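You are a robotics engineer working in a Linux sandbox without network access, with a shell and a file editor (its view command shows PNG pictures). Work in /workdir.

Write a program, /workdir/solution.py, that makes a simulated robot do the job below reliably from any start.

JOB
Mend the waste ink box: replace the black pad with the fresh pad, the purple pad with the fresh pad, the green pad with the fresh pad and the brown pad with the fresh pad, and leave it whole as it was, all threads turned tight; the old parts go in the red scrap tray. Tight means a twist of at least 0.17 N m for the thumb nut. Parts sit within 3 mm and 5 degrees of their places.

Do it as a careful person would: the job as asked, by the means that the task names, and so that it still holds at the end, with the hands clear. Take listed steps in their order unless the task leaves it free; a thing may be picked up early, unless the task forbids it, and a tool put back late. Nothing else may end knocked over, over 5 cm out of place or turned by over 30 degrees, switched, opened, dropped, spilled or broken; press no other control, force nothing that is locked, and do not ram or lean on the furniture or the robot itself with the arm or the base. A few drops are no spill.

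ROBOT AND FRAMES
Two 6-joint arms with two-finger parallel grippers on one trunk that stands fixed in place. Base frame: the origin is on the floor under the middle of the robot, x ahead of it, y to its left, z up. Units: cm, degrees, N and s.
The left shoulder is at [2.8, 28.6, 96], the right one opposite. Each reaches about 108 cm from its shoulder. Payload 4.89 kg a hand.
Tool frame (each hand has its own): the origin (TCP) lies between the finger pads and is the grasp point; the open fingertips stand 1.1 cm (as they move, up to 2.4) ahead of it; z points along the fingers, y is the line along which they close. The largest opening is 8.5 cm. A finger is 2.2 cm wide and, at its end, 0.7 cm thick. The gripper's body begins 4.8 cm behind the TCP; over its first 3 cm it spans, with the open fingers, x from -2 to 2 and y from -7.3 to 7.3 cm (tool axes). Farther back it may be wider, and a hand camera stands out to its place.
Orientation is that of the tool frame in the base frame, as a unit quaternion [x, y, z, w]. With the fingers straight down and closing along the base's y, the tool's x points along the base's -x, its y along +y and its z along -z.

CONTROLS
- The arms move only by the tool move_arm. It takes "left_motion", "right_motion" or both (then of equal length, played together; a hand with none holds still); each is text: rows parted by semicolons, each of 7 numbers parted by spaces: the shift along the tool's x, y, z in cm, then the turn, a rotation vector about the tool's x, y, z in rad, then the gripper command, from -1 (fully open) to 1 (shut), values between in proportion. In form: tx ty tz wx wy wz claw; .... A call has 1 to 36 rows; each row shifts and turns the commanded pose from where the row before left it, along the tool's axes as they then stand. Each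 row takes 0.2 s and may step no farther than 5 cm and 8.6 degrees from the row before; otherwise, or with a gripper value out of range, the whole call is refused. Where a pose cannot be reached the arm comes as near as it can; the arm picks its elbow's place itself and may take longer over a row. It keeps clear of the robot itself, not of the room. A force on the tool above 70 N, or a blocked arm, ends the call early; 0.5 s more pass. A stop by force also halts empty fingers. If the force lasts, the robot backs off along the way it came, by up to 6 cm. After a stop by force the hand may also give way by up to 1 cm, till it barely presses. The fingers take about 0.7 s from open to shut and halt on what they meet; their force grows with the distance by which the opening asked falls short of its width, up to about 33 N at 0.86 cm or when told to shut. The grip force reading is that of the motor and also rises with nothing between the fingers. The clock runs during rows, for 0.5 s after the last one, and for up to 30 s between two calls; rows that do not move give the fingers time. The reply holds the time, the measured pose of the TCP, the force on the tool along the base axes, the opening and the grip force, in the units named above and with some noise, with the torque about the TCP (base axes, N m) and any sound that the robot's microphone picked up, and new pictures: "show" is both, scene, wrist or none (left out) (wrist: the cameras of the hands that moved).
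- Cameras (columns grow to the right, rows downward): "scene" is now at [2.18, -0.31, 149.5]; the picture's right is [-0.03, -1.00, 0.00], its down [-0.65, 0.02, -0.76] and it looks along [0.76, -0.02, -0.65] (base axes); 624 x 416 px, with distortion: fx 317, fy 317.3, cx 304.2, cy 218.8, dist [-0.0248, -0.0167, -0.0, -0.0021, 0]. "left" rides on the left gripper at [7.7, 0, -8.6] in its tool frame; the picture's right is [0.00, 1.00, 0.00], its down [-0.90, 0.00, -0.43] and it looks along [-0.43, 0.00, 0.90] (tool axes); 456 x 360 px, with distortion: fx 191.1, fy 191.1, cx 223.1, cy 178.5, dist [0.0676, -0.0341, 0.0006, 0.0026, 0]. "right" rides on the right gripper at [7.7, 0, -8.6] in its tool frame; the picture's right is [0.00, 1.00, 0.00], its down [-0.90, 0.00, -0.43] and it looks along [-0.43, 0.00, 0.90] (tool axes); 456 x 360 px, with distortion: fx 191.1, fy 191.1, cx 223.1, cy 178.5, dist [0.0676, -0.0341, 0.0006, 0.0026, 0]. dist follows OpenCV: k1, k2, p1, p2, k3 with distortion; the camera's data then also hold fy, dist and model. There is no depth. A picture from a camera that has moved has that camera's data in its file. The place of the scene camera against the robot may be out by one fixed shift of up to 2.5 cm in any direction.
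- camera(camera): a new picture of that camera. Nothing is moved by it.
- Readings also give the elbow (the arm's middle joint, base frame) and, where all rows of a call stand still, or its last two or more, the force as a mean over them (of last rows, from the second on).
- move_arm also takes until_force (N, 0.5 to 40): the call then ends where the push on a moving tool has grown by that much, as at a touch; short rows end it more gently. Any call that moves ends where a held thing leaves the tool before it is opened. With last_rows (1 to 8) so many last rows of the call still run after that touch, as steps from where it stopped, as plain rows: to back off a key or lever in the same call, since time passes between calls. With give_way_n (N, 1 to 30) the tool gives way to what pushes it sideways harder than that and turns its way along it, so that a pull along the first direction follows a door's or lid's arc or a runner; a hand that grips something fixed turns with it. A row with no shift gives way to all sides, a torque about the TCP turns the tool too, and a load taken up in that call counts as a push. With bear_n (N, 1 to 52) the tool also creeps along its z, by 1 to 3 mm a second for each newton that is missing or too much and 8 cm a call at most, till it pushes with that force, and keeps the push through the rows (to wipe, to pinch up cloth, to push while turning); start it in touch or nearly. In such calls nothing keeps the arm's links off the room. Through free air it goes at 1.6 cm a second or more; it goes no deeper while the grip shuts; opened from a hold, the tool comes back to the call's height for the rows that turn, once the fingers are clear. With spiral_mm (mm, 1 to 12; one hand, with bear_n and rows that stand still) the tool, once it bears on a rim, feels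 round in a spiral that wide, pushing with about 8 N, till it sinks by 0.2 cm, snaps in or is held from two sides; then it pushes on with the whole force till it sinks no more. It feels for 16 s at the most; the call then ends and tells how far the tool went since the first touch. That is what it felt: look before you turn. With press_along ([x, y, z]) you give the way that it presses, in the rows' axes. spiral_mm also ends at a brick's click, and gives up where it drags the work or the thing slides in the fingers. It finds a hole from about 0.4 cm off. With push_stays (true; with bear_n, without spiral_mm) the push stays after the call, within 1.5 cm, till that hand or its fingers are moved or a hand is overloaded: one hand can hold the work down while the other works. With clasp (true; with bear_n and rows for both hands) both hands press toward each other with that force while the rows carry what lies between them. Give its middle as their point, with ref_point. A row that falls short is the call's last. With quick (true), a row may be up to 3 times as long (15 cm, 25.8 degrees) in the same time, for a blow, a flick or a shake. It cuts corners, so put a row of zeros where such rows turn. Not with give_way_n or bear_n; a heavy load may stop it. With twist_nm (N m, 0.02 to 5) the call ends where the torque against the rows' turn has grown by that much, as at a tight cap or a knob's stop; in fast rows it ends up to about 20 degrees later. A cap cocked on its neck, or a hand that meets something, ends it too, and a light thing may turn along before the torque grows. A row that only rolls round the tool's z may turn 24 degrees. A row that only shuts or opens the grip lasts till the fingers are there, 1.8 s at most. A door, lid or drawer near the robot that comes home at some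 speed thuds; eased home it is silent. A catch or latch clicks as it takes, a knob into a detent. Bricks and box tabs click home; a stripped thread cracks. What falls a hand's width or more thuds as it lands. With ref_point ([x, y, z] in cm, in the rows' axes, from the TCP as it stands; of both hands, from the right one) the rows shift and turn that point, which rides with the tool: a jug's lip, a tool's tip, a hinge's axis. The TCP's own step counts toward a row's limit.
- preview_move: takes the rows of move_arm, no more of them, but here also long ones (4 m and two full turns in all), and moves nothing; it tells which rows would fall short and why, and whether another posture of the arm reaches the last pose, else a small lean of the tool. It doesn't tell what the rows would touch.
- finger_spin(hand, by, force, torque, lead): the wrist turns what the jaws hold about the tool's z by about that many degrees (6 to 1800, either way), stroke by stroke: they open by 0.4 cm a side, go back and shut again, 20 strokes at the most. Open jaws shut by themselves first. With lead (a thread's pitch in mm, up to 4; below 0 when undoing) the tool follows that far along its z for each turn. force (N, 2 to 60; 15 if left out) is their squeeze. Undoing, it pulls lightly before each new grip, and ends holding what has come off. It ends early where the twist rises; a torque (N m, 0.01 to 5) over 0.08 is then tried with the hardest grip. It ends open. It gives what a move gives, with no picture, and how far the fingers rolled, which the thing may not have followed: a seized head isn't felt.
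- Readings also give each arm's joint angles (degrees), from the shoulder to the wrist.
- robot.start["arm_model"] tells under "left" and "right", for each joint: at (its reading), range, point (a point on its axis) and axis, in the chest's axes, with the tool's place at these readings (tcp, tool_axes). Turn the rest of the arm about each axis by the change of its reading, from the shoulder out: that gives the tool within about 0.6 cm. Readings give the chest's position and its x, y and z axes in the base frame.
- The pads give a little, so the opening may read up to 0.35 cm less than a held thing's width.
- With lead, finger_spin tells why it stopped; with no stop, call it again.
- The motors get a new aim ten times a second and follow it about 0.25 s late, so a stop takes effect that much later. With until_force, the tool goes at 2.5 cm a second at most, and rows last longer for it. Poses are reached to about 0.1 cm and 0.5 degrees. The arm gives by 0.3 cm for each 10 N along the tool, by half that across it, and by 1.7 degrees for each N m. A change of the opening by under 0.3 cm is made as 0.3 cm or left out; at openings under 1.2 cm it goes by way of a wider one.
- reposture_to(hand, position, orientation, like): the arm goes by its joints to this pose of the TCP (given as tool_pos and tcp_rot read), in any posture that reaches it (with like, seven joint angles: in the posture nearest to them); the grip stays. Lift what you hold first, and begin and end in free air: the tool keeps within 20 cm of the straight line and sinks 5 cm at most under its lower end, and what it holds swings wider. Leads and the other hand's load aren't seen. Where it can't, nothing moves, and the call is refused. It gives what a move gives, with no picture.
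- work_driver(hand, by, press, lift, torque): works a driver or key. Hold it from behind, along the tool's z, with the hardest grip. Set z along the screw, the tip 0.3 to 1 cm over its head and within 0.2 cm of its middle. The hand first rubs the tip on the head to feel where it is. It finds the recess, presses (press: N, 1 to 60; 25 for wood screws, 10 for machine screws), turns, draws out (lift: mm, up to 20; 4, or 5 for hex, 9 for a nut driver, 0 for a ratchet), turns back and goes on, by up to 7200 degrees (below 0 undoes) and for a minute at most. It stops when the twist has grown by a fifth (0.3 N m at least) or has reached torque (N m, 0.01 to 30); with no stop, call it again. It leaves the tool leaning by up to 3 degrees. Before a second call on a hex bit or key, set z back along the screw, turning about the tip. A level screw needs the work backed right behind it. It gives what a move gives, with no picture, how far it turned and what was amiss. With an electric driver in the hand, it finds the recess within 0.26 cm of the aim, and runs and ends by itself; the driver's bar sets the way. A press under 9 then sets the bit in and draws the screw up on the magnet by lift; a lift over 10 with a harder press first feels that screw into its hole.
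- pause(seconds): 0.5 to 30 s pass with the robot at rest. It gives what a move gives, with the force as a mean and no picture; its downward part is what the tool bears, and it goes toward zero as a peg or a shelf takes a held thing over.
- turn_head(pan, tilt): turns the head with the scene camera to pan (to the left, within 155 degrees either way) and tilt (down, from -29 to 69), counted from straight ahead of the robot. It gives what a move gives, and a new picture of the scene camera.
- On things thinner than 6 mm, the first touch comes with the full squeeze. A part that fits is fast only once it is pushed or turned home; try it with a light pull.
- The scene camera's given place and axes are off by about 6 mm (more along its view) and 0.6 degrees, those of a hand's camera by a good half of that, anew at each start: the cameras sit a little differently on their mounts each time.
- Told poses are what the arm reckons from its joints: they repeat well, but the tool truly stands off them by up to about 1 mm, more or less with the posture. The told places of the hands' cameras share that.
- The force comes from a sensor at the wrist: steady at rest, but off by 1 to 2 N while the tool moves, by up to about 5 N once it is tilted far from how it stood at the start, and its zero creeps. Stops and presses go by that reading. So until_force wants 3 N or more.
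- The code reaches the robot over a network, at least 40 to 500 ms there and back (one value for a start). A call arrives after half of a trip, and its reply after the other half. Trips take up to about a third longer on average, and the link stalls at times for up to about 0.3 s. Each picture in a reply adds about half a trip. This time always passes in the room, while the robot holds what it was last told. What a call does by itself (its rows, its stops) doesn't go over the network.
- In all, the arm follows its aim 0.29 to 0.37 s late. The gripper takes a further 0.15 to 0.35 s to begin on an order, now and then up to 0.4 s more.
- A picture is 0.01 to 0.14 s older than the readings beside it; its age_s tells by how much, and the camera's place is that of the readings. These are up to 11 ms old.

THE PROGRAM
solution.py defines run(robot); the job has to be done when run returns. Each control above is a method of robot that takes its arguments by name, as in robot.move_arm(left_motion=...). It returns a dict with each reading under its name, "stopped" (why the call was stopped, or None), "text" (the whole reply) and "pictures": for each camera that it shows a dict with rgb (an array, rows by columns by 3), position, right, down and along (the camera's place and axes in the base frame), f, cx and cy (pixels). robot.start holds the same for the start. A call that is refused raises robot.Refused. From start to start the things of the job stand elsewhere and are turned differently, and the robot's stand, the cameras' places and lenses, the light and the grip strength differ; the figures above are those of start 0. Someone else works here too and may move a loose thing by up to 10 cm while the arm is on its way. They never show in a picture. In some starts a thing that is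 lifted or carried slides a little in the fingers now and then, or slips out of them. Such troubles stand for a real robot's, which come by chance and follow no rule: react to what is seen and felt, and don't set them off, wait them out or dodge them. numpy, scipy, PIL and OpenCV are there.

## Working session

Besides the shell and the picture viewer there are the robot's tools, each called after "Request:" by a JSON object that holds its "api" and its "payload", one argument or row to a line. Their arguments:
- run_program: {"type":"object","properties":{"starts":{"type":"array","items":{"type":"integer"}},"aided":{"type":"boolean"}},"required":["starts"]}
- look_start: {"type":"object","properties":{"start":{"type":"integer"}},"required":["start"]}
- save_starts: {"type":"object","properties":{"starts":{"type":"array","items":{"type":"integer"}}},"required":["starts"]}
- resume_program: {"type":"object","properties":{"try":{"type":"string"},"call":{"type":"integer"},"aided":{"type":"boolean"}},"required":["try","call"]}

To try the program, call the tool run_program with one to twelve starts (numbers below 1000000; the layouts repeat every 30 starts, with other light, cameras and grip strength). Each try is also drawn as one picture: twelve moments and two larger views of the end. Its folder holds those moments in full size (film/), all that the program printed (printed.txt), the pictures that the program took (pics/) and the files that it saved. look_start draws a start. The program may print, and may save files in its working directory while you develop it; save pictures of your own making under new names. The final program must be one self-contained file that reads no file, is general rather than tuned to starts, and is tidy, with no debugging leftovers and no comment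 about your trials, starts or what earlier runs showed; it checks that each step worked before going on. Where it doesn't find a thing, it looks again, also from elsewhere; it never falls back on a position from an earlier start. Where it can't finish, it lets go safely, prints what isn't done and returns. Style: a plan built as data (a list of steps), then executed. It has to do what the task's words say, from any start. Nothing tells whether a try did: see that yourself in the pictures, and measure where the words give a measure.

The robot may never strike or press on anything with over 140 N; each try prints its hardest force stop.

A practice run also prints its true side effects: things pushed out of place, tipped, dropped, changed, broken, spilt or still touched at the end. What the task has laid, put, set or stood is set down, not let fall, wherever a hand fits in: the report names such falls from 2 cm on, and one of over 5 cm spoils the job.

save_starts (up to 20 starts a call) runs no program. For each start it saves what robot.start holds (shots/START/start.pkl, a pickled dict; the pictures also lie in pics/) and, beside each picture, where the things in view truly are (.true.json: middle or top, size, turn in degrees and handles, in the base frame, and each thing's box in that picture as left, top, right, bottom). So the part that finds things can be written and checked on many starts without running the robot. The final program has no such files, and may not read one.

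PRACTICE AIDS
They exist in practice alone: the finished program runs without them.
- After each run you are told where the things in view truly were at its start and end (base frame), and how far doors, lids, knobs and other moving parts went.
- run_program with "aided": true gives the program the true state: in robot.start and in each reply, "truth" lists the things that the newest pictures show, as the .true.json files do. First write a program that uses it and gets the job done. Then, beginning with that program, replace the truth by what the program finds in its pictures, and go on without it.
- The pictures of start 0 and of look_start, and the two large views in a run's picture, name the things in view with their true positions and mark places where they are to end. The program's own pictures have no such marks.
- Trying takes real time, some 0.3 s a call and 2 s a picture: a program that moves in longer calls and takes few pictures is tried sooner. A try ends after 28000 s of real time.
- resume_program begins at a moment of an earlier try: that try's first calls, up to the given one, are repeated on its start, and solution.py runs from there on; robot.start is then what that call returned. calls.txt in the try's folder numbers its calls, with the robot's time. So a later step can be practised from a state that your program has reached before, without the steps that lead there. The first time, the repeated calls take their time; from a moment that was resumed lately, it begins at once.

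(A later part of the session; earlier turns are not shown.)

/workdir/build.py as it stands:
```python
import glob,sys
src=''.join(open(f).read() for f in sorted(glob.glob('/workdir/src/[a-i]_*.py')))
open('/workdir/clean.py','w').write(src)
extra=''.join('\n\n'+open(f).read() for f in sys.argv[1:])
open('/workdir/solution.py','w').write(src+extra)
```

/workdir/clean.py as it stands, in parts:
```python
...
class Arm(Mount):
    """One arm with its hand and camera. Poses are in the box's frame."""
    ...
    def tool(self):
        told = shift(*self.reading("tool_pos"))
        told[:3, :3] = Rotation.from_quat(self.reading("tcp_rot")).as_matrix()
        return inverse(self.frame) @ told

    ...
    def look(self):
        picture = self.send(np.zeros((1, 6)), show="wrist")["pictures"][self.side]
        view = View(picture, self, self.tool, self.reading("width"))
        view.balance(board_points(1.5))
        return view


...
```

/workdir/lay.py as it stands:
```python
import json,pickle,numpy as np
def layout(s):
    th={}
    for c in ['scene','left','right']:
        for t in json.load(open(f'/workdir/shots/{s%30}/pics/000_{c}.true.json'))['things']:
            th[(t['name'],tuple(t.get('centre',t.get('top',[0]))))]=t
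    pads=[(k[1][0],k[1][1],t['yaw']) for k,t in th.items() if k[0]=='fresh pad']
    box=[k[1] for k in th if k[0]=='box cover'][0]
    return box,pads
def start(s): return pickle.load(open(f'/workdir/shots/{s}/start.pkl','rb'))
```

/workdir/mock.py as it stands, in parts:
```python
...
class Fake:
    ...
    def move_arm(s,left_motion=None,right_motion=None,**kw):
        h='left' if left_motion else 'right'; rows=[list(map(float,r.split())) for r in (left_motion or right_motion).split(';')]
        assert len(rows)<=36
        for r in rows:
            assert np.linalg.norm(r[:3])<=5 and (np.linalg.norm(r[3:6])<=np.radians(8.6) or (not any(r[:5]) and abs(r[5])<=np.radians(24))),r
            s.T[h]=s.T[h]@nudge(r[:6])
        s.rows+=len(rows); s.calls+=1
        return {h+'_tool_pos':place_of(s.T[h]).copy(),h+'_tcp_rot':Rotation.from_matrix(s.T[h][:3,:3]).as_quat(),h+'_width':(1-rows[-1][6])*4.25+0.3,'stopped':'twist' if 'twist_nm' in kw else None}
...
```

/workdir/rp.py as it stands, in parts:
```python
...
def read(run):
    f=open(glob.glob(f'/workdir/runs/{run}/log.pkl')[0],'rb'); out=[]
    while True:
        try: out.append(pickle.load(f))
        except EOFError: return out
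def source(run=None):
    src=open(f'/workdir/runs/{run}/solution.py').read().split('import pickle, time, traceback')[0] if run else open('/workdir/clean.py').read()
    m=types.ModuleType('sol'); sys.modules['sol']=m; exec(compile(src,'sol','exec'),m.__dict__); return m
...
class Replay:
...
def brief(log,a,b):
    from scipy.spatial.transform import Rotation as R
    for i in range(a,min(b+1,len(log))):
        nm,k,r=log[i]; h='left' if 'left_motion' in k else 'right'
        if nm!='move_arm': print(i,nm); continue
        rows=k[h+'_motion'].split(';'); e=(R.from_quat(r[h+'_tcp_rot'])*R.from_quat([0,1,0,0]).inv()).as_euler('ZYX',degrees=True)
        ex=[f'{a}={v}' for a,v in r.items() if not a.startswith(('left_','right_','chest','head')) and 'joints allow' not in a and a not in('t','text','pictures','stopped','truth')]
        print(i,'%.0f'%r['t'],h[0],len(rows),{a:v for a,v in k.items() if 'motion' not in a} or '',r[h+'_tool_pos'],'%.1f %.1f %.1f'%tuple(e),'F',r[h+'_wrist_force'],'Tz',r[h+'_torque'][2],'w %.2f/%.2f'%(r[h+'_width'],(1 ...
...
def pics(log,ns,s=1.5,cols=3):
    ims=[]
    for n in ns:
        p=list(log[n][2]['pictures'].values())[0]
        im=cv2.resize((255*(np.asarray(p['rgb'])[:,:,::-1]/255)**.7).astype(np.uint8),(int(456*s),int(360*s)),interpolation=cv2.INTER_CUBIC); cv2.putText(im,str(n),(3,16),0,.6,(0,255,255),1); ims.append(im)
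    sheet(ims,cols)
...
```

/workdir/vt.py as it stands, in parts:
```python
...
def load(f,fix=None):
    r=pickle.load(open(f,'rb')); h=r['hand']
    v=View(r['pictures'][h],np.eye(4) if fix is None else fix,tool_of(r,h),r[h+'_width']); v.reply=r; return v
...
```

```bash
cd /workdir && python3 -c "
import rp
log=rp.read('010_start16')
rp.brief(log,226,258)
for n in (227,233,238,246,252,258):
    print(n,[ (t['name'][:5],t['centre'],t['yaw'],t['tilt']) for t in log[n][2].get('truth',[]) if t['name'] in('fresh pad','box cover')])
" | cut -c1-330
```

```text
226 532 r 3  [76.18, -12.36, 83.79] 90.0 0.2 -0.1 F [0.5, 0.5, 0.1] Tz 0.0 w 6.43/6.40 gf 0.1 
227 533 r 1 {'show': 'wrist'} [76.18, -12.35, 83.8] 90.5 0.2 0.0 F [0.6, 0.0, 0.5] Tz -0.01 w 7.24/7.20 gf 0.0 
228 535 r 1  [76.2, -12.23, 83.82] 90.2 -0.2 -0.1 F [0.4, 0.1, 0.1] Tz 0.0 w 7.24/7.20 gf 0.1 
229 539 r 15 {'until_force': 3.5} [76.24, -12.29, 76.99] 90.2 0.2 0.1 F [0.5, 0.0, 0.5] Tz 0.0 w 7.24/7.20 gf 0.0 
230 540 r 1  [76.24, -12.29, 77.01] 90.2 0.3 0.2 F [0.6, 0.1, 0.5] Tz 0.0 w 5.81/5.20 gf 36.9 
231 542 r 6  [76.23, -12.28, 81.8] 90.2 0.3 0.2 F [0.6, 0.2, -0.4] Tz -0.01 w 5.81/5.20 gf 36.9 
232 545 r 7  [86.77, -13.03, 83.69] 90.2 -0.1 0.1 F [0.1, 0.1, -0.3] Tz 0.01 w 5.81/5.20 gf 37.1 
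233 546 r 1 {'show': 'wrist'} [86.77, -13.06, 83.71] 90.2 -0.1 0.1 F [0.0, 0.1, -0.4] Tz 0.01 w 5.81/5.20 gf 36.8 
234 547 r 1  [86.77, -13.06, 83.71] 90.2 -0.1 0.1 F [-0.1, 0.1, -0.4] Tz 0.0 w 5.81/5.20 gf 37.3 
235 550 r 22 {'until_force': 3.5} [86.83, -13.0, 81.25] 89.7 -0.0 -0.3 F [-0.2, 0.0, -0.1] Tz 0.01 w 5.81/5.20 gf 37.3 stopped in row 12 (right hand): the force on the tool changed by as much as was asked; the commanded pose now lies on the row's line, as far along as  stopped in row 12 (right hand)=the force on the tool changed
236 555 r 2 {'bear_n': 6, 'spiral_mm': 4, 'press_along': [0.0, 0.0057, 1.0]} [86.81, -12.94, 80.57] 89.7 1.2 1.5 F [-0.1, 0.0, 3.7] Tz 0.01 w 5.81/5.20 gf 37.0 stopped in row 2 (right hand): it sank and bears again, or is held from two sides; the commanded pose is now the measured one the right tool went since the first touch=[0
237 556 r 2  [86.82, -12.96, 81.8] 89.7 1.1 1.4 F [0.0, 0.5, -0.4] Tz 0.0 w 5.81/5.20 gf 37.2 
238 560 r 7  [77.28, -11.57, 83.77] 90.2 0.4 0.1 F [0.5, -0.1, -0.1] Tz 0.0 w 5.81/5.20 gf 36.7 
239 561 r 1 {'show': 'wrist'} [77.29, -11.57, 83.77] 90.2 0.4 0.1 F [0.8, -0.3, -0.1] Tz 0.01 w 5.81/5.20 gf 37.2 
240 564 r 1  [77.3, -11.46, 83.76] 89.7 -0.2 0.0 F [0.6, -0.2, -0.4] Tz 0.01 w 5.81/5.20 gf 37.2 
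241 568 r 20 {'until_force': 3.5} [77.31, -11.57, 77.02] 90.2 -0.2 -0.0 F [0.5, 0.2, 0.6] Tz 0.03 w 5.81/5.20 gf 37.1 stopped in row 20 (right hand): the force on the tool changed by as much as was asked; the commanded pose now lies on the row's line, as far along as  stopped in row 20 (right hand)=the force on the tool changed 
242 570 r 1  [77.31, -11.57, 77.03] 90.1 -0.2 -0.0 F [0.3, 0.1, 0.3] Tz 0.02 w 7.21/7.20 gf 0.1 
243 573 r 9  [77.31, -11.59, 83.64] 90.1 -0.2 -0.0 F [0.2, 0.2, -0.1] Tz -0.03 w 7.21/7.20 gf 0.0 
244 574 r 1 {'show': 'wrist'} [77.3, -11.59, 83.64] 90.1 -0.2 -0.0 F [0.3, 0.0, -0.1] Tz -0.02 w 7.21/7.20 gf 0.0 
245 575 r 1  [77.45, -11.63, 83.6] 90.1 -0.2 -0.0 F [0.5, -0.2, 0.2] Tz -0.01 w 7.21/7.20 gf 0.1 
246 576 r 1 {'show': 'wrist'} [77.45, -11.63, 83.6] 90.1 -0.2 -0.0 F [0.6, -0.4, 0.1] Tz -0.01 w 7.21/7.20 gf 0.1 
247 578 r 1  [77.36, -11.59, 83.57] 90.6 -0.2 -0.0 F [0.5, -0.3, 0.0] Tz -0.01 w 7.21/7.20 gf 0.3 
248 582 r 15 {'until_force': 3.5} [77.34, -11.58, 76.84] 90.6 0.2 0.1 F [0.0, -0.5, 0.2] Tz 0.03 w 7.21/7.20 gf 0.0 
249 584 r 1  [77.34, -11.58, 76.84] 90.6 0.4 0.1 F [0.0, 0.0, 0.3] Tz 0.05 w 5.81/5.20 gf 33.5 
250 587 r 7  [77.34, -11.6, 81.64] 90.6 0.4 0.2 F [0.8, 0.1, -0.9] Tz -0.01 w 5.81/5.20 gf 33.2 
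251 589 r 7  [86.8, -13.06, 83.65] 89.6 0.1 -0.2 F [0.1, -0.2, -0.5] Tz 0.01 w 5.81/5.20 gf 33.4 
252 590 r 1 {'show': 'wrist'} [86.81, -13.04, 83.68] 89.6 0.2 -0.3 F [0.0, 0.0, -0.5] Tz 0.0 w 5.81/5.20 gf 33.0 
253 592 r 1  [86.83, -13.05, 83.68] 90.2 -0.1 0.2 F [-0.7, 0.2, -0.7] Tz 0.0 w 5.81/5.20 gf 33.3 
254 595 r 23 {'until_force': 3.5} [86.73, -12.97, 80.98] 90.0 -0.2 -0.3 F [0.4, -0.1, 0.2] Tz 0.0 w 5.81/5.20 gf 33.6 stopped in row 14 (right hand): the force on the tool changed by as much as was asked; the commanded pose now lies on the row's line, as far along as  stopped in row 14 (right hand)=the force on the tool changed 
255 601 r 2 {'bear_n': 6, 'spiral_mm': 4, 'press_along': [0.0028, 0.0057, 1.0]} [86.73, -13.05, 79.44] 90.2 0.2 0.1 F [0.4, -0.5, 1.5] Tz 0.01 w 5.81/5.20 gf 33.7 stopped in row 2 (right hand): it sank and bears again, or is held from two sides; the commanded pose is now the measured one the right tool went since the first touch
256 602 r 1  [86.73, -13.06, 79.44] 90.2 0.2 0.1 F [0.3, 0.0, 0.5] Tz 0.02 w 7.24/7.20 gf 0.1 
257 604 r 6  [86.75, -13.05, 83.61] 90.2 0.2 0.0 F [0.3, 0.1, -0.4] Tz -0.01 w 7.24/7.20 gf 0.0 
258 606 r 1 {'show': 'wrist'} [86.75, -13.05, 83.6] 90.2 0.2 0.1 F [0.6, 0.0, -0.4] Tz -0.01 w 7.24/7.20 gf 0.1 
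227 [('fresh', [86.8, -10.9, 76.9], 90.0, 0), ('fresh', [86.7, -15.3, 76.9], 90.0, 0), ('fresh', [86.8, -18.4, 76.9], -90.0, 0), ('fresh', [86.8, -7.7, 76.9], -90.0, 0), ('box c', [76.1, -12.3, 75.6], -90.0, 0)]
233 [('fresh', [86.8, -10.9, 76.9], 90.0, 0), ('fresh', [86.7, -15.3, 76.9], 90.0, 0), ('fresh', [86.8, -18.4, 76.9], -90.0, 0), ('fresh', [86.8, -7.7, 76.9], -90.0, 0), ('box c', [86.8, -13.1, 82.4], -90.0, 0)]
238 [('fresh', [86.9, -10.9, 76.9], 90.0, 0), ('fresh', [86.8, -15.3, 76.9], 90.0, 0), ('fresh', [86.8, -18.4, 76.9], -90.0, 0), ('fresh', [86.8, -7.7, 76.9], -90.0, 0), ('box c', [77.3, -11.6, 82.4], -90.0, 0)]
246 [('fresh', [86.9, -10.9, 76.9], 90.0, 0), ('fresh', [86.8, -15.3, 76.9], 90.0, 0), ('fresh', [86.8, -18.4, 76.9], -90.0, 0), ('fresh', [86.8, -7.7, 76.9], -90.0, 0), ('box c', [77.3, -11.6, 75.6], -90.0, 0)]
252 [('fresh', [86.9, -10.9, 76.9], 90.0, 0), ('fresh', [86.8, -15.3, 76.9], 90.0, 0), ('fresh', [86.8, -18.4, 76.9], -90.0, 0), ('fresh', [86.8, -7.7, 76.9], -90.0, 0), ('box c', [86.8, -13.1, 82.5], -91.0, 0)]
258 [('fresh', [86.9, -10.9, 76.9], 90.0, 0), ('fresh', [86.8, -15.3, 76.9], 90.0, 0), ('fresh', [86.8, -18.4, 76.9], -90.0, 0), ('fresh', [86.8, -7.8, 76.9], -91.0, 0), ('box c', [86.8, -13.1, 78.2], -90.0, 0)]
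```

```bash
cd /workdir && python3 -c "
import rp
log=rp.read('010_start0')
rp.brief(log,33,38); rp.brief(log,284,301)
" | cut -c1-250; cat > solution.py <<'E'
import numpy as np
from scipy.spatial.transform import Rotation as R
def run(robot):
    def mv(deg,op,n=1,still=2,**k):
        c=1-2*op/8.5
        r=robot.move_arm(right_motion=';'.join(['0 0 0 0 0 %.5f %.4f'%(np.radians(deg)/n,c)]*n+['0 0 0 0 0 0 %.4f'%c]*still),**k)
        yaw=(R.from_quat(r['right_tcp_rot'])*R.from_quat([0,1,0,0]).inv()).as_euler('ZYX',degrees=True)[0]
        return r,yaw
    mv(0,3.5,still=0); r,y0=mv(-120,3.5,6); print('zero',r['right_torque'])
    r,y0=mv(0,1.4); print('grip',r['right_torque'],r['right_grasp_force'],r['right_wrist_force'])
    def series(step,count):
        for i in range(count):
            r,y=mv(step,1.4)
            print('%.1f:%.2f%s'%(y-y0,r['right_torque'][2],' '+str(r['heard']) if r.get('heard') else ''),end=' ')
        print()
    series(-2,10)
    series(2,45)
    series(-2,12)
E
```

```text
33 82 r 1  [86.74, -3.11, 84.76] -123.1 0.1 0.1 F [-0.2, -0.1, 0.2] Tz 0.01 w 3.78/3.80 gf 0.0 
34 84 r 7 {'until_force': 3.5} [86.83, -3.13, 82.02] -122.6 0.1 0.1 F [0.0, -0.4, 0.6] Tz -0.01 w 3.78/3.80 gf 0.0 
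35 86 r 1  [86.76, -3.06, 81.99] -122.6 0.1 -0.1 F [-0.3, 0.3, 0.1] Tz -0.02 w 2.43/1.60 gf 26.0 
36 89 r 12  [86.84, -3.13, 82.07] 157.4 0.1 -0.0 F [-0.4, -1.9, 0.2] Tz -0.03 w 2.43/1.60 gf 26.4 
37 91 r 6 {'until_force': 5.0} [86.82, -3.1, 82.07] 157.4 0.0 0.0 F [-0.4, -0.3, -2.2] Tz 0.01 w 2.43/1.60 gf 25.9 stopped in row 6 (right hand): the force on the tool changed by as much as was asked; the commanded pose now lies on the row's line, as
38 92 r 1  [86.83, -3.1, 82.17] 157.4 0.0 0.0 F [-0.2, 0.5, 0.3] Tz -0.02 w 3.52/3.50 gf 0.0 
284 643 r 1  [86.81, -3.02, 82.1] -122.8 0.0 -0.3 F [0.4, 0.0, 0.5] Tz 0.01 w 3.52/3.50 gf 0.0 
285 646 r 12  [86.82, -3.03, 82.12] 157.2 -0.1 0.0 F [0.5, 0.0, 0.7] Tz 0.03 w 3.52/3.50 gf 0.1 
286 647 r 1  [86.8, -3.12, 82.14] 157.2 -0.1 0.0 F [-0.2, 0.2, 1.3] Tz 0.02 w 3.52/3.50 gf 0.0 
287 648 r 1  [86.81, -3.11, 82.14] 157.2 -0.1 0.0 F [-0.3, 0.4, 1.2] Tz 0.03 w 2.43/1.95 gf 19.3 
288 650 r 1  [86.81, -3.11, 82.14] 157.2 0.0 0.0 F [-0.3, -0.1, 2.9] Tz 0.03 w 2.43/1.95 gf 18.9 
289 654 r 20 {'twist_nm': 0.08} [86.81, -3.14, 82.09] -49.2 0.1 -0.0 F [1.7, -1.4, 1.0] Tz -0.02 w 2.43/1.95 gf 18.8 stopped in row 17 (right hand): the torque grew by the amount asked; the commanded pose is now the measured one stopped in row 17 (ri
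290 655 r 1  [86.73, -3.02, 82.11] -47.6 0.1 -0.0 F [1.0, 0.0, 0.7] Tz 0.02 w 3.52/3.50 gf 0.1 
291 657 r 5  [86.75, -3.02, 82.14] 56.8 -0.0 0.3 F [-0.1, 0.6, 0.8] Tz 0.01 w 3.55/3.50 gf 0.1 
292 658 r 1  [86.82, -3.11, 82.01] 57.2 -0.1 0.1 F [-0.4, 0.4, 0.6] Tz 0.0 w 3.55/3.50 gf 0.0 
293 660 r 1  [86.74, -3.04, 82.02] 57.2 -0.0 0.3 F [-1.4, 2.2, 0.8] Tz 0.03 w 2.40/1.40 gf 28.0 
294 663 r 32 {'twist_nm': 0.28} [86.73, -3.05, 82.01] 33.7 0.1 0.1 F [0.8, 1.1, 0.7] Tz -0.08 w 2.40/1.40 gf 28.7 stopped in row 11 (right hand): the torque grew by the amount asked; the commanded pose is now the measured one stopped in row 11 (right
295 665 r 1  [86.73, -3.05, 82.02] 34.1 -0.0 0.1 F [0.6, 0.4, 0.3] Tz 0.03 w 3.81/3.80 gf 0.0 
296 666 r 4  [86.75, -3.05, 84.43] 34.1 -0.0 0.1 F [0.5, 0.8, 0.7] Tz 0.02 w 3.81/3.80 gf 0.0 
297 668 r 5  [86.82, -3.09, 84.51] 0.0 0.1 0.1 F [0.9, 0.6, 0.4] Tz 0.02 w 3.81/3.80 gf 0.1 
298 670 r 1  [86.82, -3.08, 84.51] 0.0 0.1 0.1 F [0.3, -0.2, 0.3] Tz 0.01 w 1.22/1.20 gf 0.0 
299 671 r 1  [86.82, -3.09, 84.51] 0.0 0.1 0.1 F [0.3, 0.3, 0.6] Tz 0.01 w 1.22/1.20 gf 0.1 
300 673 r 11 {'until_force': 3.5} [86.76, -3.09, 83.2] 0.0 0.1 0.1 F [0.2, 0.4, 1.9] Tz 0.02 w 1.22/1.20 gf 0.1 stopped in row 9 (right hand): the force on the tool changed by as much as was asked; the commanded pose now lies on the row's line, as fa
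301 674 r 2  [86.77, -3.09, 84.59] 0.0 0.0 -0.3 F [0.6, 0.7, 0.8] Tz 0.03 w 1.22/1.20 gf 0.0 
```

Request:
{"api": "resume_program", "payload": {
  "try": "010_start0",
  "call": 35
}}

```text
start 0: the program ran to its end; ended at 188 s after 70 calls; force stops 0; side effects: wb nut is still touched; picture: runs/011_start0/film.png
truly, at the start (base frame, cm): fresh pad middle [84.0, 24.5, 76.5], turned -76.0 degrees; fresh pad middle [79.8, 9.5, 76.5], turned -15.0 degrees; fresh pad middle [81.5, 18.0, 76.5], turned 90.0 degrees; fresh pad middle [78.9, 1.5, 76.5], turned 2.0 degrees; box cover middle [86.7, -3.0, 78.2], turned -90.0 degrees; thumb nut middle [86.7, -3.0, 80.0], turned -90.0 degrees; red scrap tray top [83.2, -24.0, 75.0], turned -90.0 degrees; scrap tray middle [83.2, -24.0, 76.0], turned -90.0 degrees
truly, at the end (base frame, cm): fresh pad middle [84.0, 24.5, 76.5], turned -76.0 degrees; fresh pad middle [79.8, 9.5, 76.5], turned -15.0 degrees; fresh pad middle [81.5, 18.0, 76.5], turned 90.0 degrees; fresh pad middle [78.9, 1.5, 76.5], turned 2.0 degrees; box cover middle [86.7, -3.0, 78.3], turned -90.0 degrees; thumb nut middle [86.7, -3.0, 80.0], turned -99.0 degrees; red scrap tray top [83.2, -24.0, 75.0], turned -90.0 degrees; waste ink box middle [86.7, -3.0, 77.6], turned -90.0 degrees; grey job board middle [83.2, -3.0, 74.7], turned -90.0 degrees; waste ink box leaflet middle [101.5, -2.2, 87.2], turned -90.0 degrees; scrap tray middle [83.2, -24.0, 76.0], turned -90.0 degrees; funnel middle [102.5, -26.5, 76.9], turned -70.0 degrees; black ink bottle middle [116.5, -26.5, 80.1], turned -100.0 degrees; colour test page middle [116.0, 30.6, 77.6], its own corners [[131.1, 20.5, 77.6], [130.6, 41.5, 77.6], [100.9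, 40.7, 77.6], [101.5, 19.7, 77.6]], 100% lying open
zero [-0.01, 0.02, 0.01]
grip [-0.04, -0.05, 0.0] 29.2 [0.0, 0.1, 0.1]
1.9:-0.03 4.2:-0.02 6.3:-0.02 8.3:-0.02 10.2:-0.02 12.2:-0.03 14.1:-0.03 16.1:0.00 18.0:-0.03 20.1:-0.03 
18.5:0.02 16.4:0.01 14.3:0.05 12.5:0.05 10.4:0.04 8.5:0.06 6.5:0.06 4.5:0.06 2.4:0.06 0.6:0.08 -1.5:0.09 -3.4:0.06 -5.5:0.14 -7.5:0.09 -9.5:0.11 -11.4:0.11 -13.5:0.06 -15.4:0.08 -17.5:0.14 -19.4:0.15 -21.5:0.17 -23.3:0.23 -25.5:0.17 -27.4:0.25 -29.3:0.27 -31.1:0.29 -33.4:0.29 -35.2:0.24 -37.4:0.25 -39.1:0.20 -41.5:0.22 -43.4:0.18 -45.3:0.19 -47.6:0.17 -49.4:0.16 -51.5:0.15 -53.4:0.12 -55.5:0.10 -57.4:0.09 -59.3:0.13 -61.1:0.16 -63.5:0.26 -65.2:0.26 -67.4:0.31 -69.0:0.26 
-67.9:-0.06 -65.7:-0.07 -63.9:-0.10 -62.1:-0.13 -60.2:-0.19 -58.1:-0.21 -56.3:-0.22 -54.0:-0.23 -52.3:-0.20 -50.0:-0.19 -48.2:-0.14 -46.1:-0.13
```

```bash
cd /workdir && cat > solution.py <<'E'
import numpy as np
from scipy.spatial.transform import Rotation as R
def run(robot):
    def mv(deg,op,n=1,still=0,**k):
        c=1-2*op/8.5
        r=robot.move_arm(right_motion=';'.join(['0 0 0 0 0 %.5f %.4f'%(np.radians(deg)/n,c)]*n+['0 0 0 0 0 0 %.4f'%c]*still),**k)
        yaw=(R.from_quat(r['right_tcp_rot'])*R.from_quat([0,1,0,0]).inv()).as_euler('ZYX',degrees=True)[0]
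        return r,yaw
    def nut(r): return [t['yaw'] for t in r['truth'] if t['name']=='thumb nut']
    mv(0,3.5,still=0); r,y0=mv(-120,3.5,6); print('zero',r['right_torque'])
    r,y0=mv(0,0.0,show='wrist'); print('grip',r['right_torque'],r['right_grasp_force'],r['right_wrist_force'],nut(r))
    def series(step,count):
        for i in range(count):
            r,y=mv(step,0.0,show='wrist')
            print('%.1f:%s:%.2f:%.2f%s'%(y-y0,nut(r),r['right_torque'][2],r['right_width'],' '+str(r['heard']) if r.get('heard') else ''),end=' ')
        print()
    series(-4,5)
    series(5,18)
    series(-4,14)
E
```

```text
(no output)
```

Request:
{"api": "resume_program", "payload": {
  "try": "010_start0",
  "call": 35,
  "aided": true
}}

```text
start 0: the program ran to its end; ended at 133 s after 40 calls; force stops 0; side effects: wb nut is still touched; picture: runs/012_start0/film.png
truly, at the start (base frame, cm): fresh pad middle [84.0, 24.5, 76.5], turned -76.0 degrees; fresh pad middle [79.8, 9.5, 76.5], turned -15.0 degrees; fresh pad middle [81.5, 18.0, 76.5], turned 90.0 degrees; fresh pad middle [78.9, 1.5, 76.5], turned 2.0 degrees; box cover middle [86.7, -3.0, 78.2], turned -90.0 degrees; thumb nut middle [86.7, -3.0, 80.0], turned -90.0 degrees; red scrap tray top [83.2, -24.0, 75.0], turned -90.0 degrees; scrap tray middle [83.2, -24.0, 76.0], turned -90.0 degrees
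truly, at the end (base frame, cm): fresh pad middle [84.0, 24.5, 76.5], turned -76.0 degrees; fresh pad middle [79.8, 9.5, 76.5], turned -15.0 degrees; fresh pad middle [81.5, 18.0, 76.5], turned 90.0 degrees; fresh pad middle [78.9, 1.5, 76.5], turned 2.0 degrees; box cover middle [86.7, -3.0, 78.2], turned -90.0 degrees; thumb nut middle [86.7, -3.0, 80.0], turned -65.0 degrees; red scrap tray top [83.2, -24.0, 75.0], turned -90.0 degrees; waste ink box middle [86.7, -3.0, 77.6], turned -90.0 degrees; grey job board middle [83.2, -3.0, 74.7], turned -90.0 degrees; waste ink box leaflet middle [101.5, -2.2, 87.2], turned -90.0 degrees; scrap tray middle [83.2, -24.0, 76.0], turned -90.0 degrees; funnel middle [102.5, -26.5, 76.9], turned -70.0 degrees; black ink bottle middle [116.5, -26.5, 80.1], turned -100.0 degrees; colour test page middle [116.0, 30.6, 77.6], its own corners [[131.1, 20.5, 77.6], [130.6, 41.5, 77.6], [100.9, 40.7, 77.6], [101.5, 19.7, 77.6]], 100% lying open
zero [0.0, 0.09, 0.02]
grip [0.05, 0.01, 0.01] 33.5 [0.5, -0.6, -0.4] [-90.0]
4.0:[-86.0]:-0.08:2.43 7.9:[-82.0]:-0.06:2.43 11.9:[-78.0]:-0.05:2.43 16.2:[-74.0]:-0.03:2.43 20.1:[-70.0]:-0.05:2.43 
15.3:[-75.0]:0.04:2.43 10.3:[-80.0]:0.08:2.43 5.4:[-85.0]:0.09:2.43 0.3:[-90.0]:0.11:2.43 -4.6:[-95.0]:0.19:2.43 -9.5:[-97.0]:0.19:2.43 -14.4:[-98.0]:0.13:2.40 -19.4:[-98.0]:0.21:2.37 -24.1:[-101.0]:0.31:2.37 -29.0:[-104.0]:0.34:2.37 -34.0:[-108.0]:0.42:2.40 -39.1:[-110.0]:0.35:2.40 -44.3:[-110.0]:0.30:2.43 -49.1:[-110.0]:0.26:2.43 -54.4:[-110.0]:0.16:2.40 -59.4:[-110.0]:0.12:2.40 -64.1:[-110.0]:0.27:2.37 -69.2:[-111.0]:0.36:2.40 
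-66.0:[-110.0]:-0.13:2.40 -62.2:[-110.0]:-0.25:2.37 -58.5:[-110.0]:-0.38:2.40 -54.4:[-106.0]:-0.31:2.40 -50.4:[-102.0]:-0.27:2.40 -46.2:[-98.0]:-0.20:2.40 -41.9:[-93.0]:-0.13:2.40 -38.2:[-90.0]:-0.08:2.40 -33.9:[-85.0]:-0.07:2.40 -29.8:[-81.0]:-0.03:2.40 -25.8:[-77.0]:-0.05:2.40 -21.7:[-73.0]:-0.04:2.40 -18.0:[-69.0]:-0.01:2.40 -14.0:[-65.0]:-0.01:2.40
```

```bash
cd /workdir && cat > holds.py <<'E'
# true pose of the load against the believed one, at every look with a load
import rp,sys,numpy as np
NAMES={'white':'fresh pad','blue':'box cover','yellow':'thumb nut','red':'scrap tray'}
def go(run):
    log=rp.read(run); m=rp.source(run); rb=rp.Replay(log); look=m.Arm.look; out=[]
    def lk(arm):
        v=look(arm)
        if arm.load:
            P=arm.frame@arm.tool@arm.hold; name=NAMES.get(arm.load.colour,arm.load.colour+' pad')
            c=[t for t in rb.truth if t['name']==name]
            if c:
                t=min(c,key=lambda t:np.linalg.norm(np.array(t['centre'])-P[:3,3]))
                d=(arm.frame@arm.tool)[:3,:3].T@(np.array(t['centre'])-P[:3,3])
                out.append('%d %s %s t%s'%(rb.n,arm.load.colour[:3],np.round(d,2).tolist(),t['tilt']))
        return v
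    m.Arm.look=lk
    try: m.run(rb)
    except rp.End as e: print(e)
    print(run,' | '.join(out))
from multiprocessing import Pool
if __name__=='__main__': Pool(4).map(go,sys.argv[1:])
E
nproc; python3 holds.py 010_start0 010_start7 010_start16 2>&1 | grep -v '^While\|^The box'
```

```text
2
010_start16 83 yel [-0.16, 0.04, -0.07] t0 | 96 blu [0.04, -0.06, -0.08] t1 | 111 bla [-0.04, -0.02, 0.04] t1 | 126 whi [0.06, 0.02, -0.17] t0 | 139 pur [-0.0, -0.02, -0.07] t0 | 152 whi [0.04, 0.04, -0.1] t1 | 165 gre [0.04, -0.01, 0.01] t0 | 178 whi [0.03, -0.04, 0.04] t0 | 191 bro [0.05, 0.01, 0.05] t0 | 205 whi [0.17, 0.05, -0.11] t0 | 219 whi [0.12, -0.03, -0.03] t1 | 233 blu [0.05, -0.03, -0.15] t0 | 239 blu [0.03, -0.01, -0.09] t0 | 252 blu [0.04, 0.02, -0.14] t0 | 266 yel [0.08, 0.04, -0.03] t0
010_start7 83 yel [-0.02, -0.02, -0.13] t0 | 96 blu [-0.0, -0.05, -0.05] t0 | 111 bla [-0.16, 0.03, 0.02] t0 | 124 whi [-0.05, 0.07, -0.11] t0 | 137 pur [-0.18, -0.07, -0.0] t0 | 139 pur [-0.19, -0.06, 0.05] t0 | 141 pur [-0.15, -0.03, -0.03] t1 | 154 whi [-0.09, -0.02, -0.06] t0 | 167 gre [-0.13, -0.04, 0.05] t1 | 169 gre [-0.15, -0.05, 0.05] t1 | 174 gre [-0.14, -0.03, -0.02] t0 | 187 gre [-0.1, -0.01, -0.1] t0 | 189 gre [-0.1, -0.08, -0.18] t0 | 202 whi [0.04, 0.02, -0.12] t0 | 215 bro [-0.05, 0.01, -0.01] t0 | 230 whi [-0.05, -0.06, -0.19] t1 | 243 whi [-0.07, -0.03, -0.09] t0 | 256 whi [-0.16, 0.05, 0.08] t1 | 269 whi [-0.12, 0.02, -0.13] t0 | 282 blu [-0.0, -0.03, -0.12] t1 | 295 yel [-0.05, 0.02, -0.13] t0
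010_start0 83 yel [0.04, 0.03, 0.08] t0 | 97 blu [-0.05, 0.04, 0.12] t0 | 113 bla [0.05, 0.07, 0.15] t1 | 115 bla [0.0, 0.13, 0.11] t0 | 128 whi [-0.02, -0.0, 0.1] t0 | 141 pur [0.05, 0.05, 0.13] t0 | 154 whi [-0.08, -0.03, 0.09] t0 | 167 gre [0.03, 0.02, 0.6] t0 | 180 whi [0.02, -0.01, 0.03] t0 | 194 bro [-0.04, 0.1, 0.13] t1 | 208 whi [-0.04, -0.06, 0.08] t0 | 221 blu [-0.11, -0.05, 0.11] t0 | 235 yel [-0.01, 0.07, 0.06] t0
```

```bash
cd /workdir && python3 build.py && (for r in "range(0,8)" "range(8,15)" "range(15,23)" "range(23,30)"; do python3 mock.py "$r" > tmp/mock_${r:6:2}.txt 2>&1 & done; wait; cat tmp/mock_*.txt | cut -c1-260)
```

```text
0 [87 -3] 19s cpu 350s sim R:yel(-7,-9)0 L:blu(2,17)7 R:bla(-10,-20)14 R:whi(0,5)14 R:pur(-3,-17)7 R:whi(0,2)7 R:gre(1,-20)0 R:whi(0,-2)21 R:bro(-6,-24)0 L:whi(0,-5)21 L:blu(0,0)14 R:yel(0,0)0
1 [ 82 -13] 19s cpu 331s sim R:yel(-7,-9)0 R:blu(0,22)7 R:bla(-10,-20)0 R:whi(0,5)0 R:pur(-6,-20)0 R:whi(0,2)7 R:gre(-3,-20)0 R:whi(0,-2)0 R:bro(1,-20)0 R:whi(0,-5)7 R:blu(0,0)7 R:yel(0,0)0
2 [87  2] 21s cpu 381s sim L:yel(-7,-9)0 L:blu(-6,15)7 L:bla(-10,-20)14 L:whi(0,5)0 L:pur(-6,-20)14 L:whi(0,2)7 R:gre(0,-17)7 L:whi(0,-2)7 R:bro(0,-20)7 L*whi(-10,-2)0 L:whi(0,-5)14 L:blu(0,0)7 L:yel(0,0)0
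3 [82 -8] 19s cpu 339s sim R:yel(0,-11)0 R:blu(-10,8)0 R:bla(-10,-20)0 R:whi(0,5)0 R:pur(-6,-20)0 R:whi(0,2)0 R:gre(-3,-20)0 R:whi(0,-2)7 R:bro(1,-20)0 L:whi(0,-5)14 R:blu(0,0)0 R:yel(0,0)0
4 [ 77 -13] 19s cpu 332s sim R:yel(-7,-9)0 R:blu(-8,16)0 R:bla(-10,-20)0 R:whi(0,5)0 R:pur(-6,-20)0 R:whi(0,2)0 R:gre(-3,-20)0 R:whi(0,-2)0 R:bro(1,-20)0 R:whi(0,-5)7 R:blu(0,0)0 R:yel(0,0)0
5 [87 -3] 19s cpu 347s sim R:yel(-7,-9)0 R:blu(-11,22)14 R:bla(-10,-20)14 R:whi(0,5)14 R:pur(-3,-17)7 R:whi(0,2)7 R:gre(1,-20)0 R:whi(0,-2)14 R:bro(-6,-24)0 L:whi(0,-5)21 R:blu(0,0)14 R:yel(0,0)0
6 [87 -3] 18s cpu 341s sim R:yel(-7,-9)0 R:blu(-11,22)14 R:bla(-10,-20)14 R:whi(0,5)14 R:pur(-3,-17)7 R:whi(0,2)7 R:gre(1,-20)0 R:whi(0,-2)14 R:bro(-6,-24)0 L:whi(0,-5)21 R:blu(0,0)14 R:yel(0,0)0
7 [77  2] 12s cpu 363s sim L:yel(-7,-9)0 L:blu(-2,17)0 L:bla(-6,-17)0 L:whi(0,5)0 L:pur(-6,-20)0 L:whi(0,2)0 L:gre(-1,-20)7 L:whi(0,-2)0 L:bro(-7,-25)7 L*whi(-10,-2)0 L:whi(0,-5)0 L:blu(0,0)0 L:yel(0,0)0
15 [82 -8] 19s cpu 334s sim R:yel(-7,-9)0 R:blu(1,19)14 R:bla(-10,-20)0 R:whi(0,5)0 R:pur(-6,-20)0 R:whi(0,2)0 R:gre(-3,-20)0 R:whi(0,-2)0 R:bro(1,-20)0 R:whi(0,-5)14 R:blu(0,0)14 R:yel(0,0)0
16 [ 87 -13] 21s cpu 359s sim R:yel(-7,-9)0 R:blu(-11,1)0 R:bla(-10,-20)0 R:whi(0,5)0 R:pur(-6,-20)0 R:whi(0,2)0 R:gre(-3,-20)0 R:whi(0,-2)21 R:bro(1,-20)0 L*whi(-10,14)0 R:whi(0,-5)0 R:blu(0,0)0 R:yel(0,0)0
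17 [82  2] 19s cpu 342s sim L:yel(-7,-9)0 L:blu(-10,2)0 L:bla(-6,-17)7 L:whi(0,5)0 L:pur(-7,-20)7 L:whi(0,2)0 L:gre(-1,-20)14 L:whi(0,-2)0 R:bro(3,-20)0 L:whi(0,-5)0 L:blu(0,0)0 L:yel(0,0)0
18 [77  7] 19s cpu 338s sim L:yel(-7,-9)0 L:blu(-7,11)0 L:bla(-6,-17)0 L:whi(0,5)0 L:pur(-1,-20)0 L:whi(0,2)0 L:gre(-6,-25)0 L:whi(0,-2)0 L:bro(2,-20)7 L:whi(0,-5)7 L:blu(0,0)0 L:yel(0,0)0
19 [82  2] 19s cpu 356s sim L:yel(-7,-9)0 L:blu(-5,17)0 L:bla(-6,-17)7 L:whi(0,5)0 L:pur(-7,-20)7 L:whi(0,2)0 L:gre(-1,-20)14 L:whi(0,-2)0 R:bro(3,-20)0 L:whi(0,-5)14 L:blu(0,0)0 L:yel(0,0)0
20 [82  2] 19s cpu 347s sim L:yel(-7,-9)0 L:blu(-6,14)0 L:bla(-6,-17)7 L:whi(0,5)0 L:pur(-7,-20)7 L:whi(0,2)0 L:gre(-1,-20)14 L:whi(0,-2)0 R:bro(3,-20)0 L:whi(0,-5)0 L:blu(0,0)0 L:yel(0,0)0
21 [77 -8] 19s cpu 329s sim R:yel(-7,-9)0 R:blu(2,16)0 R:bla(-10,-20)0 R:whi(0,5)0 R:pur(-6,-20)0 R:whi(0,2)0 R:gre(-3,-20)0 R:whi(0,-2)0 R:bro(1,-20)0 R:whi(0,-5)7 R:blu(0,0)0 R:yel(0,0)0
22 [82  2] 10s cpu 342s sim L:yel(-7,-9)0 L:blu(2,22)0 L:bla(-6,-17)7 L:whi(0,5)0 L:pur(-7,-20)7 L:whi(0,2)0 L:gre(-1,-20)14 L:whi(0,-2)0 R:bro(3,-20)0 L:whi(0,-5)0 L:blu(0,0)0 L:yel(0,0)0
23 [87  2] 19s cpu 355s sim L:yel(-7,-9)0 L:blu(-11,20)7 L:bla(-10,-20)14 L:whi(0,5)0 L:pur(-6,-20)14 L:whi(0,2)7 R:gre(0,-17)7 L:whi(0,-2)7 R:bro(0,-20)7 L:whi(0,-5)21 L:blu(0,0)7 L:yel(0,0)0
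24 [87 -8] 18s cpu 331s sim R:yel(-7,-9)0 R:blu(-11,1)0 R:bla(-10,-20)7 R:whi(0,5)7 R:pur(-6,-20)0 R:whi(0,2)0 R:gre(-3,-20)0 R:whi(0,-2)14 R:bro(1,-20)0 R:whi(0,-5)14 R:blu(0,0)0 R:yel(0,0)0
25 [87 -3] 19s cpu 361s sim R:yel(-7,-9)0 R:blu(-10,2)7 R:bla(-10,-20)14 R:whi(0,5)14 R:pur(-3,-17)7 L:whi(0,2)14 R:gre(1,-20)0 L:whi(0,-2)14 R:bro(-6,-24)0 L:whi(0,-5)21 R:blu(0,0)7 R:yel(0,0)0
26 [77 -8] 19s cpu 327s sim R:yel(0,-11)0 R:blu(-10,15)0 R:bla(-10,-20)0 R:whi(0,5)0 R:pur(-6,-20)0 R:whi(0,2)0 R:gre(-3,-20)0 R:whi(0,-2)0 R:bro(1,-20)0 R:whi(0,-5)7 R:blu(0,0)0 R:yel(0,0)0
27 [87  2] 18s cpu 351s sim L:yel(-7,-9)0 L:blu(-11,1)7 L:bla(-10,-20)14 L:whi(0,5)0 L:pur(-6,-20)14 L:whi(0,2)7 R:gre(0,-17)7 L:whi(0,-2)14 R:bro(0,-20)7 L:whi(0,-5)14 L:blu(0,0)7 L:yel(0,0)0
28 [87  2] 19s cpu 351s sim L:yel(-7,-9)0 L:blu(-2,14)7 L:bla(-10,-20)14 L:whi(0,5)0 L:pur(-6,-20)14 L:whi(0,2)7 R:gre(0,-17)7 L:whi(0,-2)7 R:bro(0,-20)7 R:whi(0,-5)7 L:blu(0,0)7 L:yel(0,0)0
29 [82  2] 23s cpu 33s sim L:yel(-7,-9)0 FAIL take the cover off: no hand can move the cover
8 [82 -3] 19s cpu 350s sim R:yel(-7,-9)0 R:blu(-10,2)0 R:bla(-6,-17)0 R:whi(0,5)14 R:pur(-1,-20)0 R:whi(0,2)14 R:gre(3,-20)0 L:whi(0,-2)7 R:bro(-5,-24)0 L:whi(0,-5)7 R:blu(0,0)0 R:yel(0,0)0
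9 [87  2] 19s cpu 350s sim L:yel(-7,-9)0 L:blu(-11,10)7 L:bla(-10,-20)14 L:whi(0,5)0 L:pur(-6,-20)14 L:whi(0,2)7 R:gre(0,-17)7 L:whi(0,-2)7 R:bro(0,-20)7 L:whi(0,-5)14 L:blu(0,0)7 L:yel(0,0)0
10 [87 -8] 19s cpu 331s sim R:yel(-7,-9)0 R:blu(-6,17)7 R:bla(-10,-20)7 R:whi(0,5)7 R:pur(-6,-20)0 R:whi(0,2)0 R:gre(-3,-20)0 R:whi(0,-2)7 R:bro(1,-20)0 R:whi(0,-5)14 R:blu(0,0)7 R:yel(0,0)0
11 [82 -3] 22s cpu 362s sim R:yel(-7,-9)0 R:blu(-10,9)0 R:bla(-6,-17)0 R:whi(0,5)0 R:pur(-1,-20)0 R:whi(0,2)0 R:gre(3,-20)0 R:whi(0,-2)14 R:bro(-5,-24)0 L*whi(-10,-2)0 R:whi(0,-5)0 R:blu(0,0)0 R:yel(0,0)0
12 [77  7] 19s cpu 335s sim L:yel(-7,-9)0 L:blu(-11,1)0 L:bla(-6,-17)0 L:whi(0,5)0 L:pur(-1,-20)0 L:whi(0,2)0 L:gre(-6,-25)0 L:whi(0,-2)0 L:bro(2,-20)7 L:whi(0,-5)0 L:blu(0,0)0 L:yel(0,0)0
13 [87 -8] 21s cpu 361s sim R:yel(-7,-9)0 R:blu(-11,14)7 R:bla(-10,-20)7 R:whi(0,5)7 R:pur(-6,-20)0 R:whi(0,2)7 R:gre(-3,-20)0 R:whi(0,-2)7 R:bro(1,-20)0 L*whi(-10,-2)0 R:whi(0,-5)0 R:blu(0,0)0 R:yel(0,0)0
14 [77  7] 19s cpu 338s sim L:yel(-7,-9)0 L:blu(-2,20)7 L:bla(-6,-17)0 L:whi(0,5)0 L:pur(-1,-20)0 L:whi(0,2)0 L:gre(-6,-25)0 L:whi(0,-2)0 L:bro(2,-20)7 L:whi(0,-5)0 L:blu(0,0)0 L:yel(0,0)0
```

```bash
cd /workdir && python3 -c "
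import rp
log=rp.read('010_start0')
rp.pics(log,[29,167,180,221,235,113],s=1.3)
"
```

```text
(no output)
```

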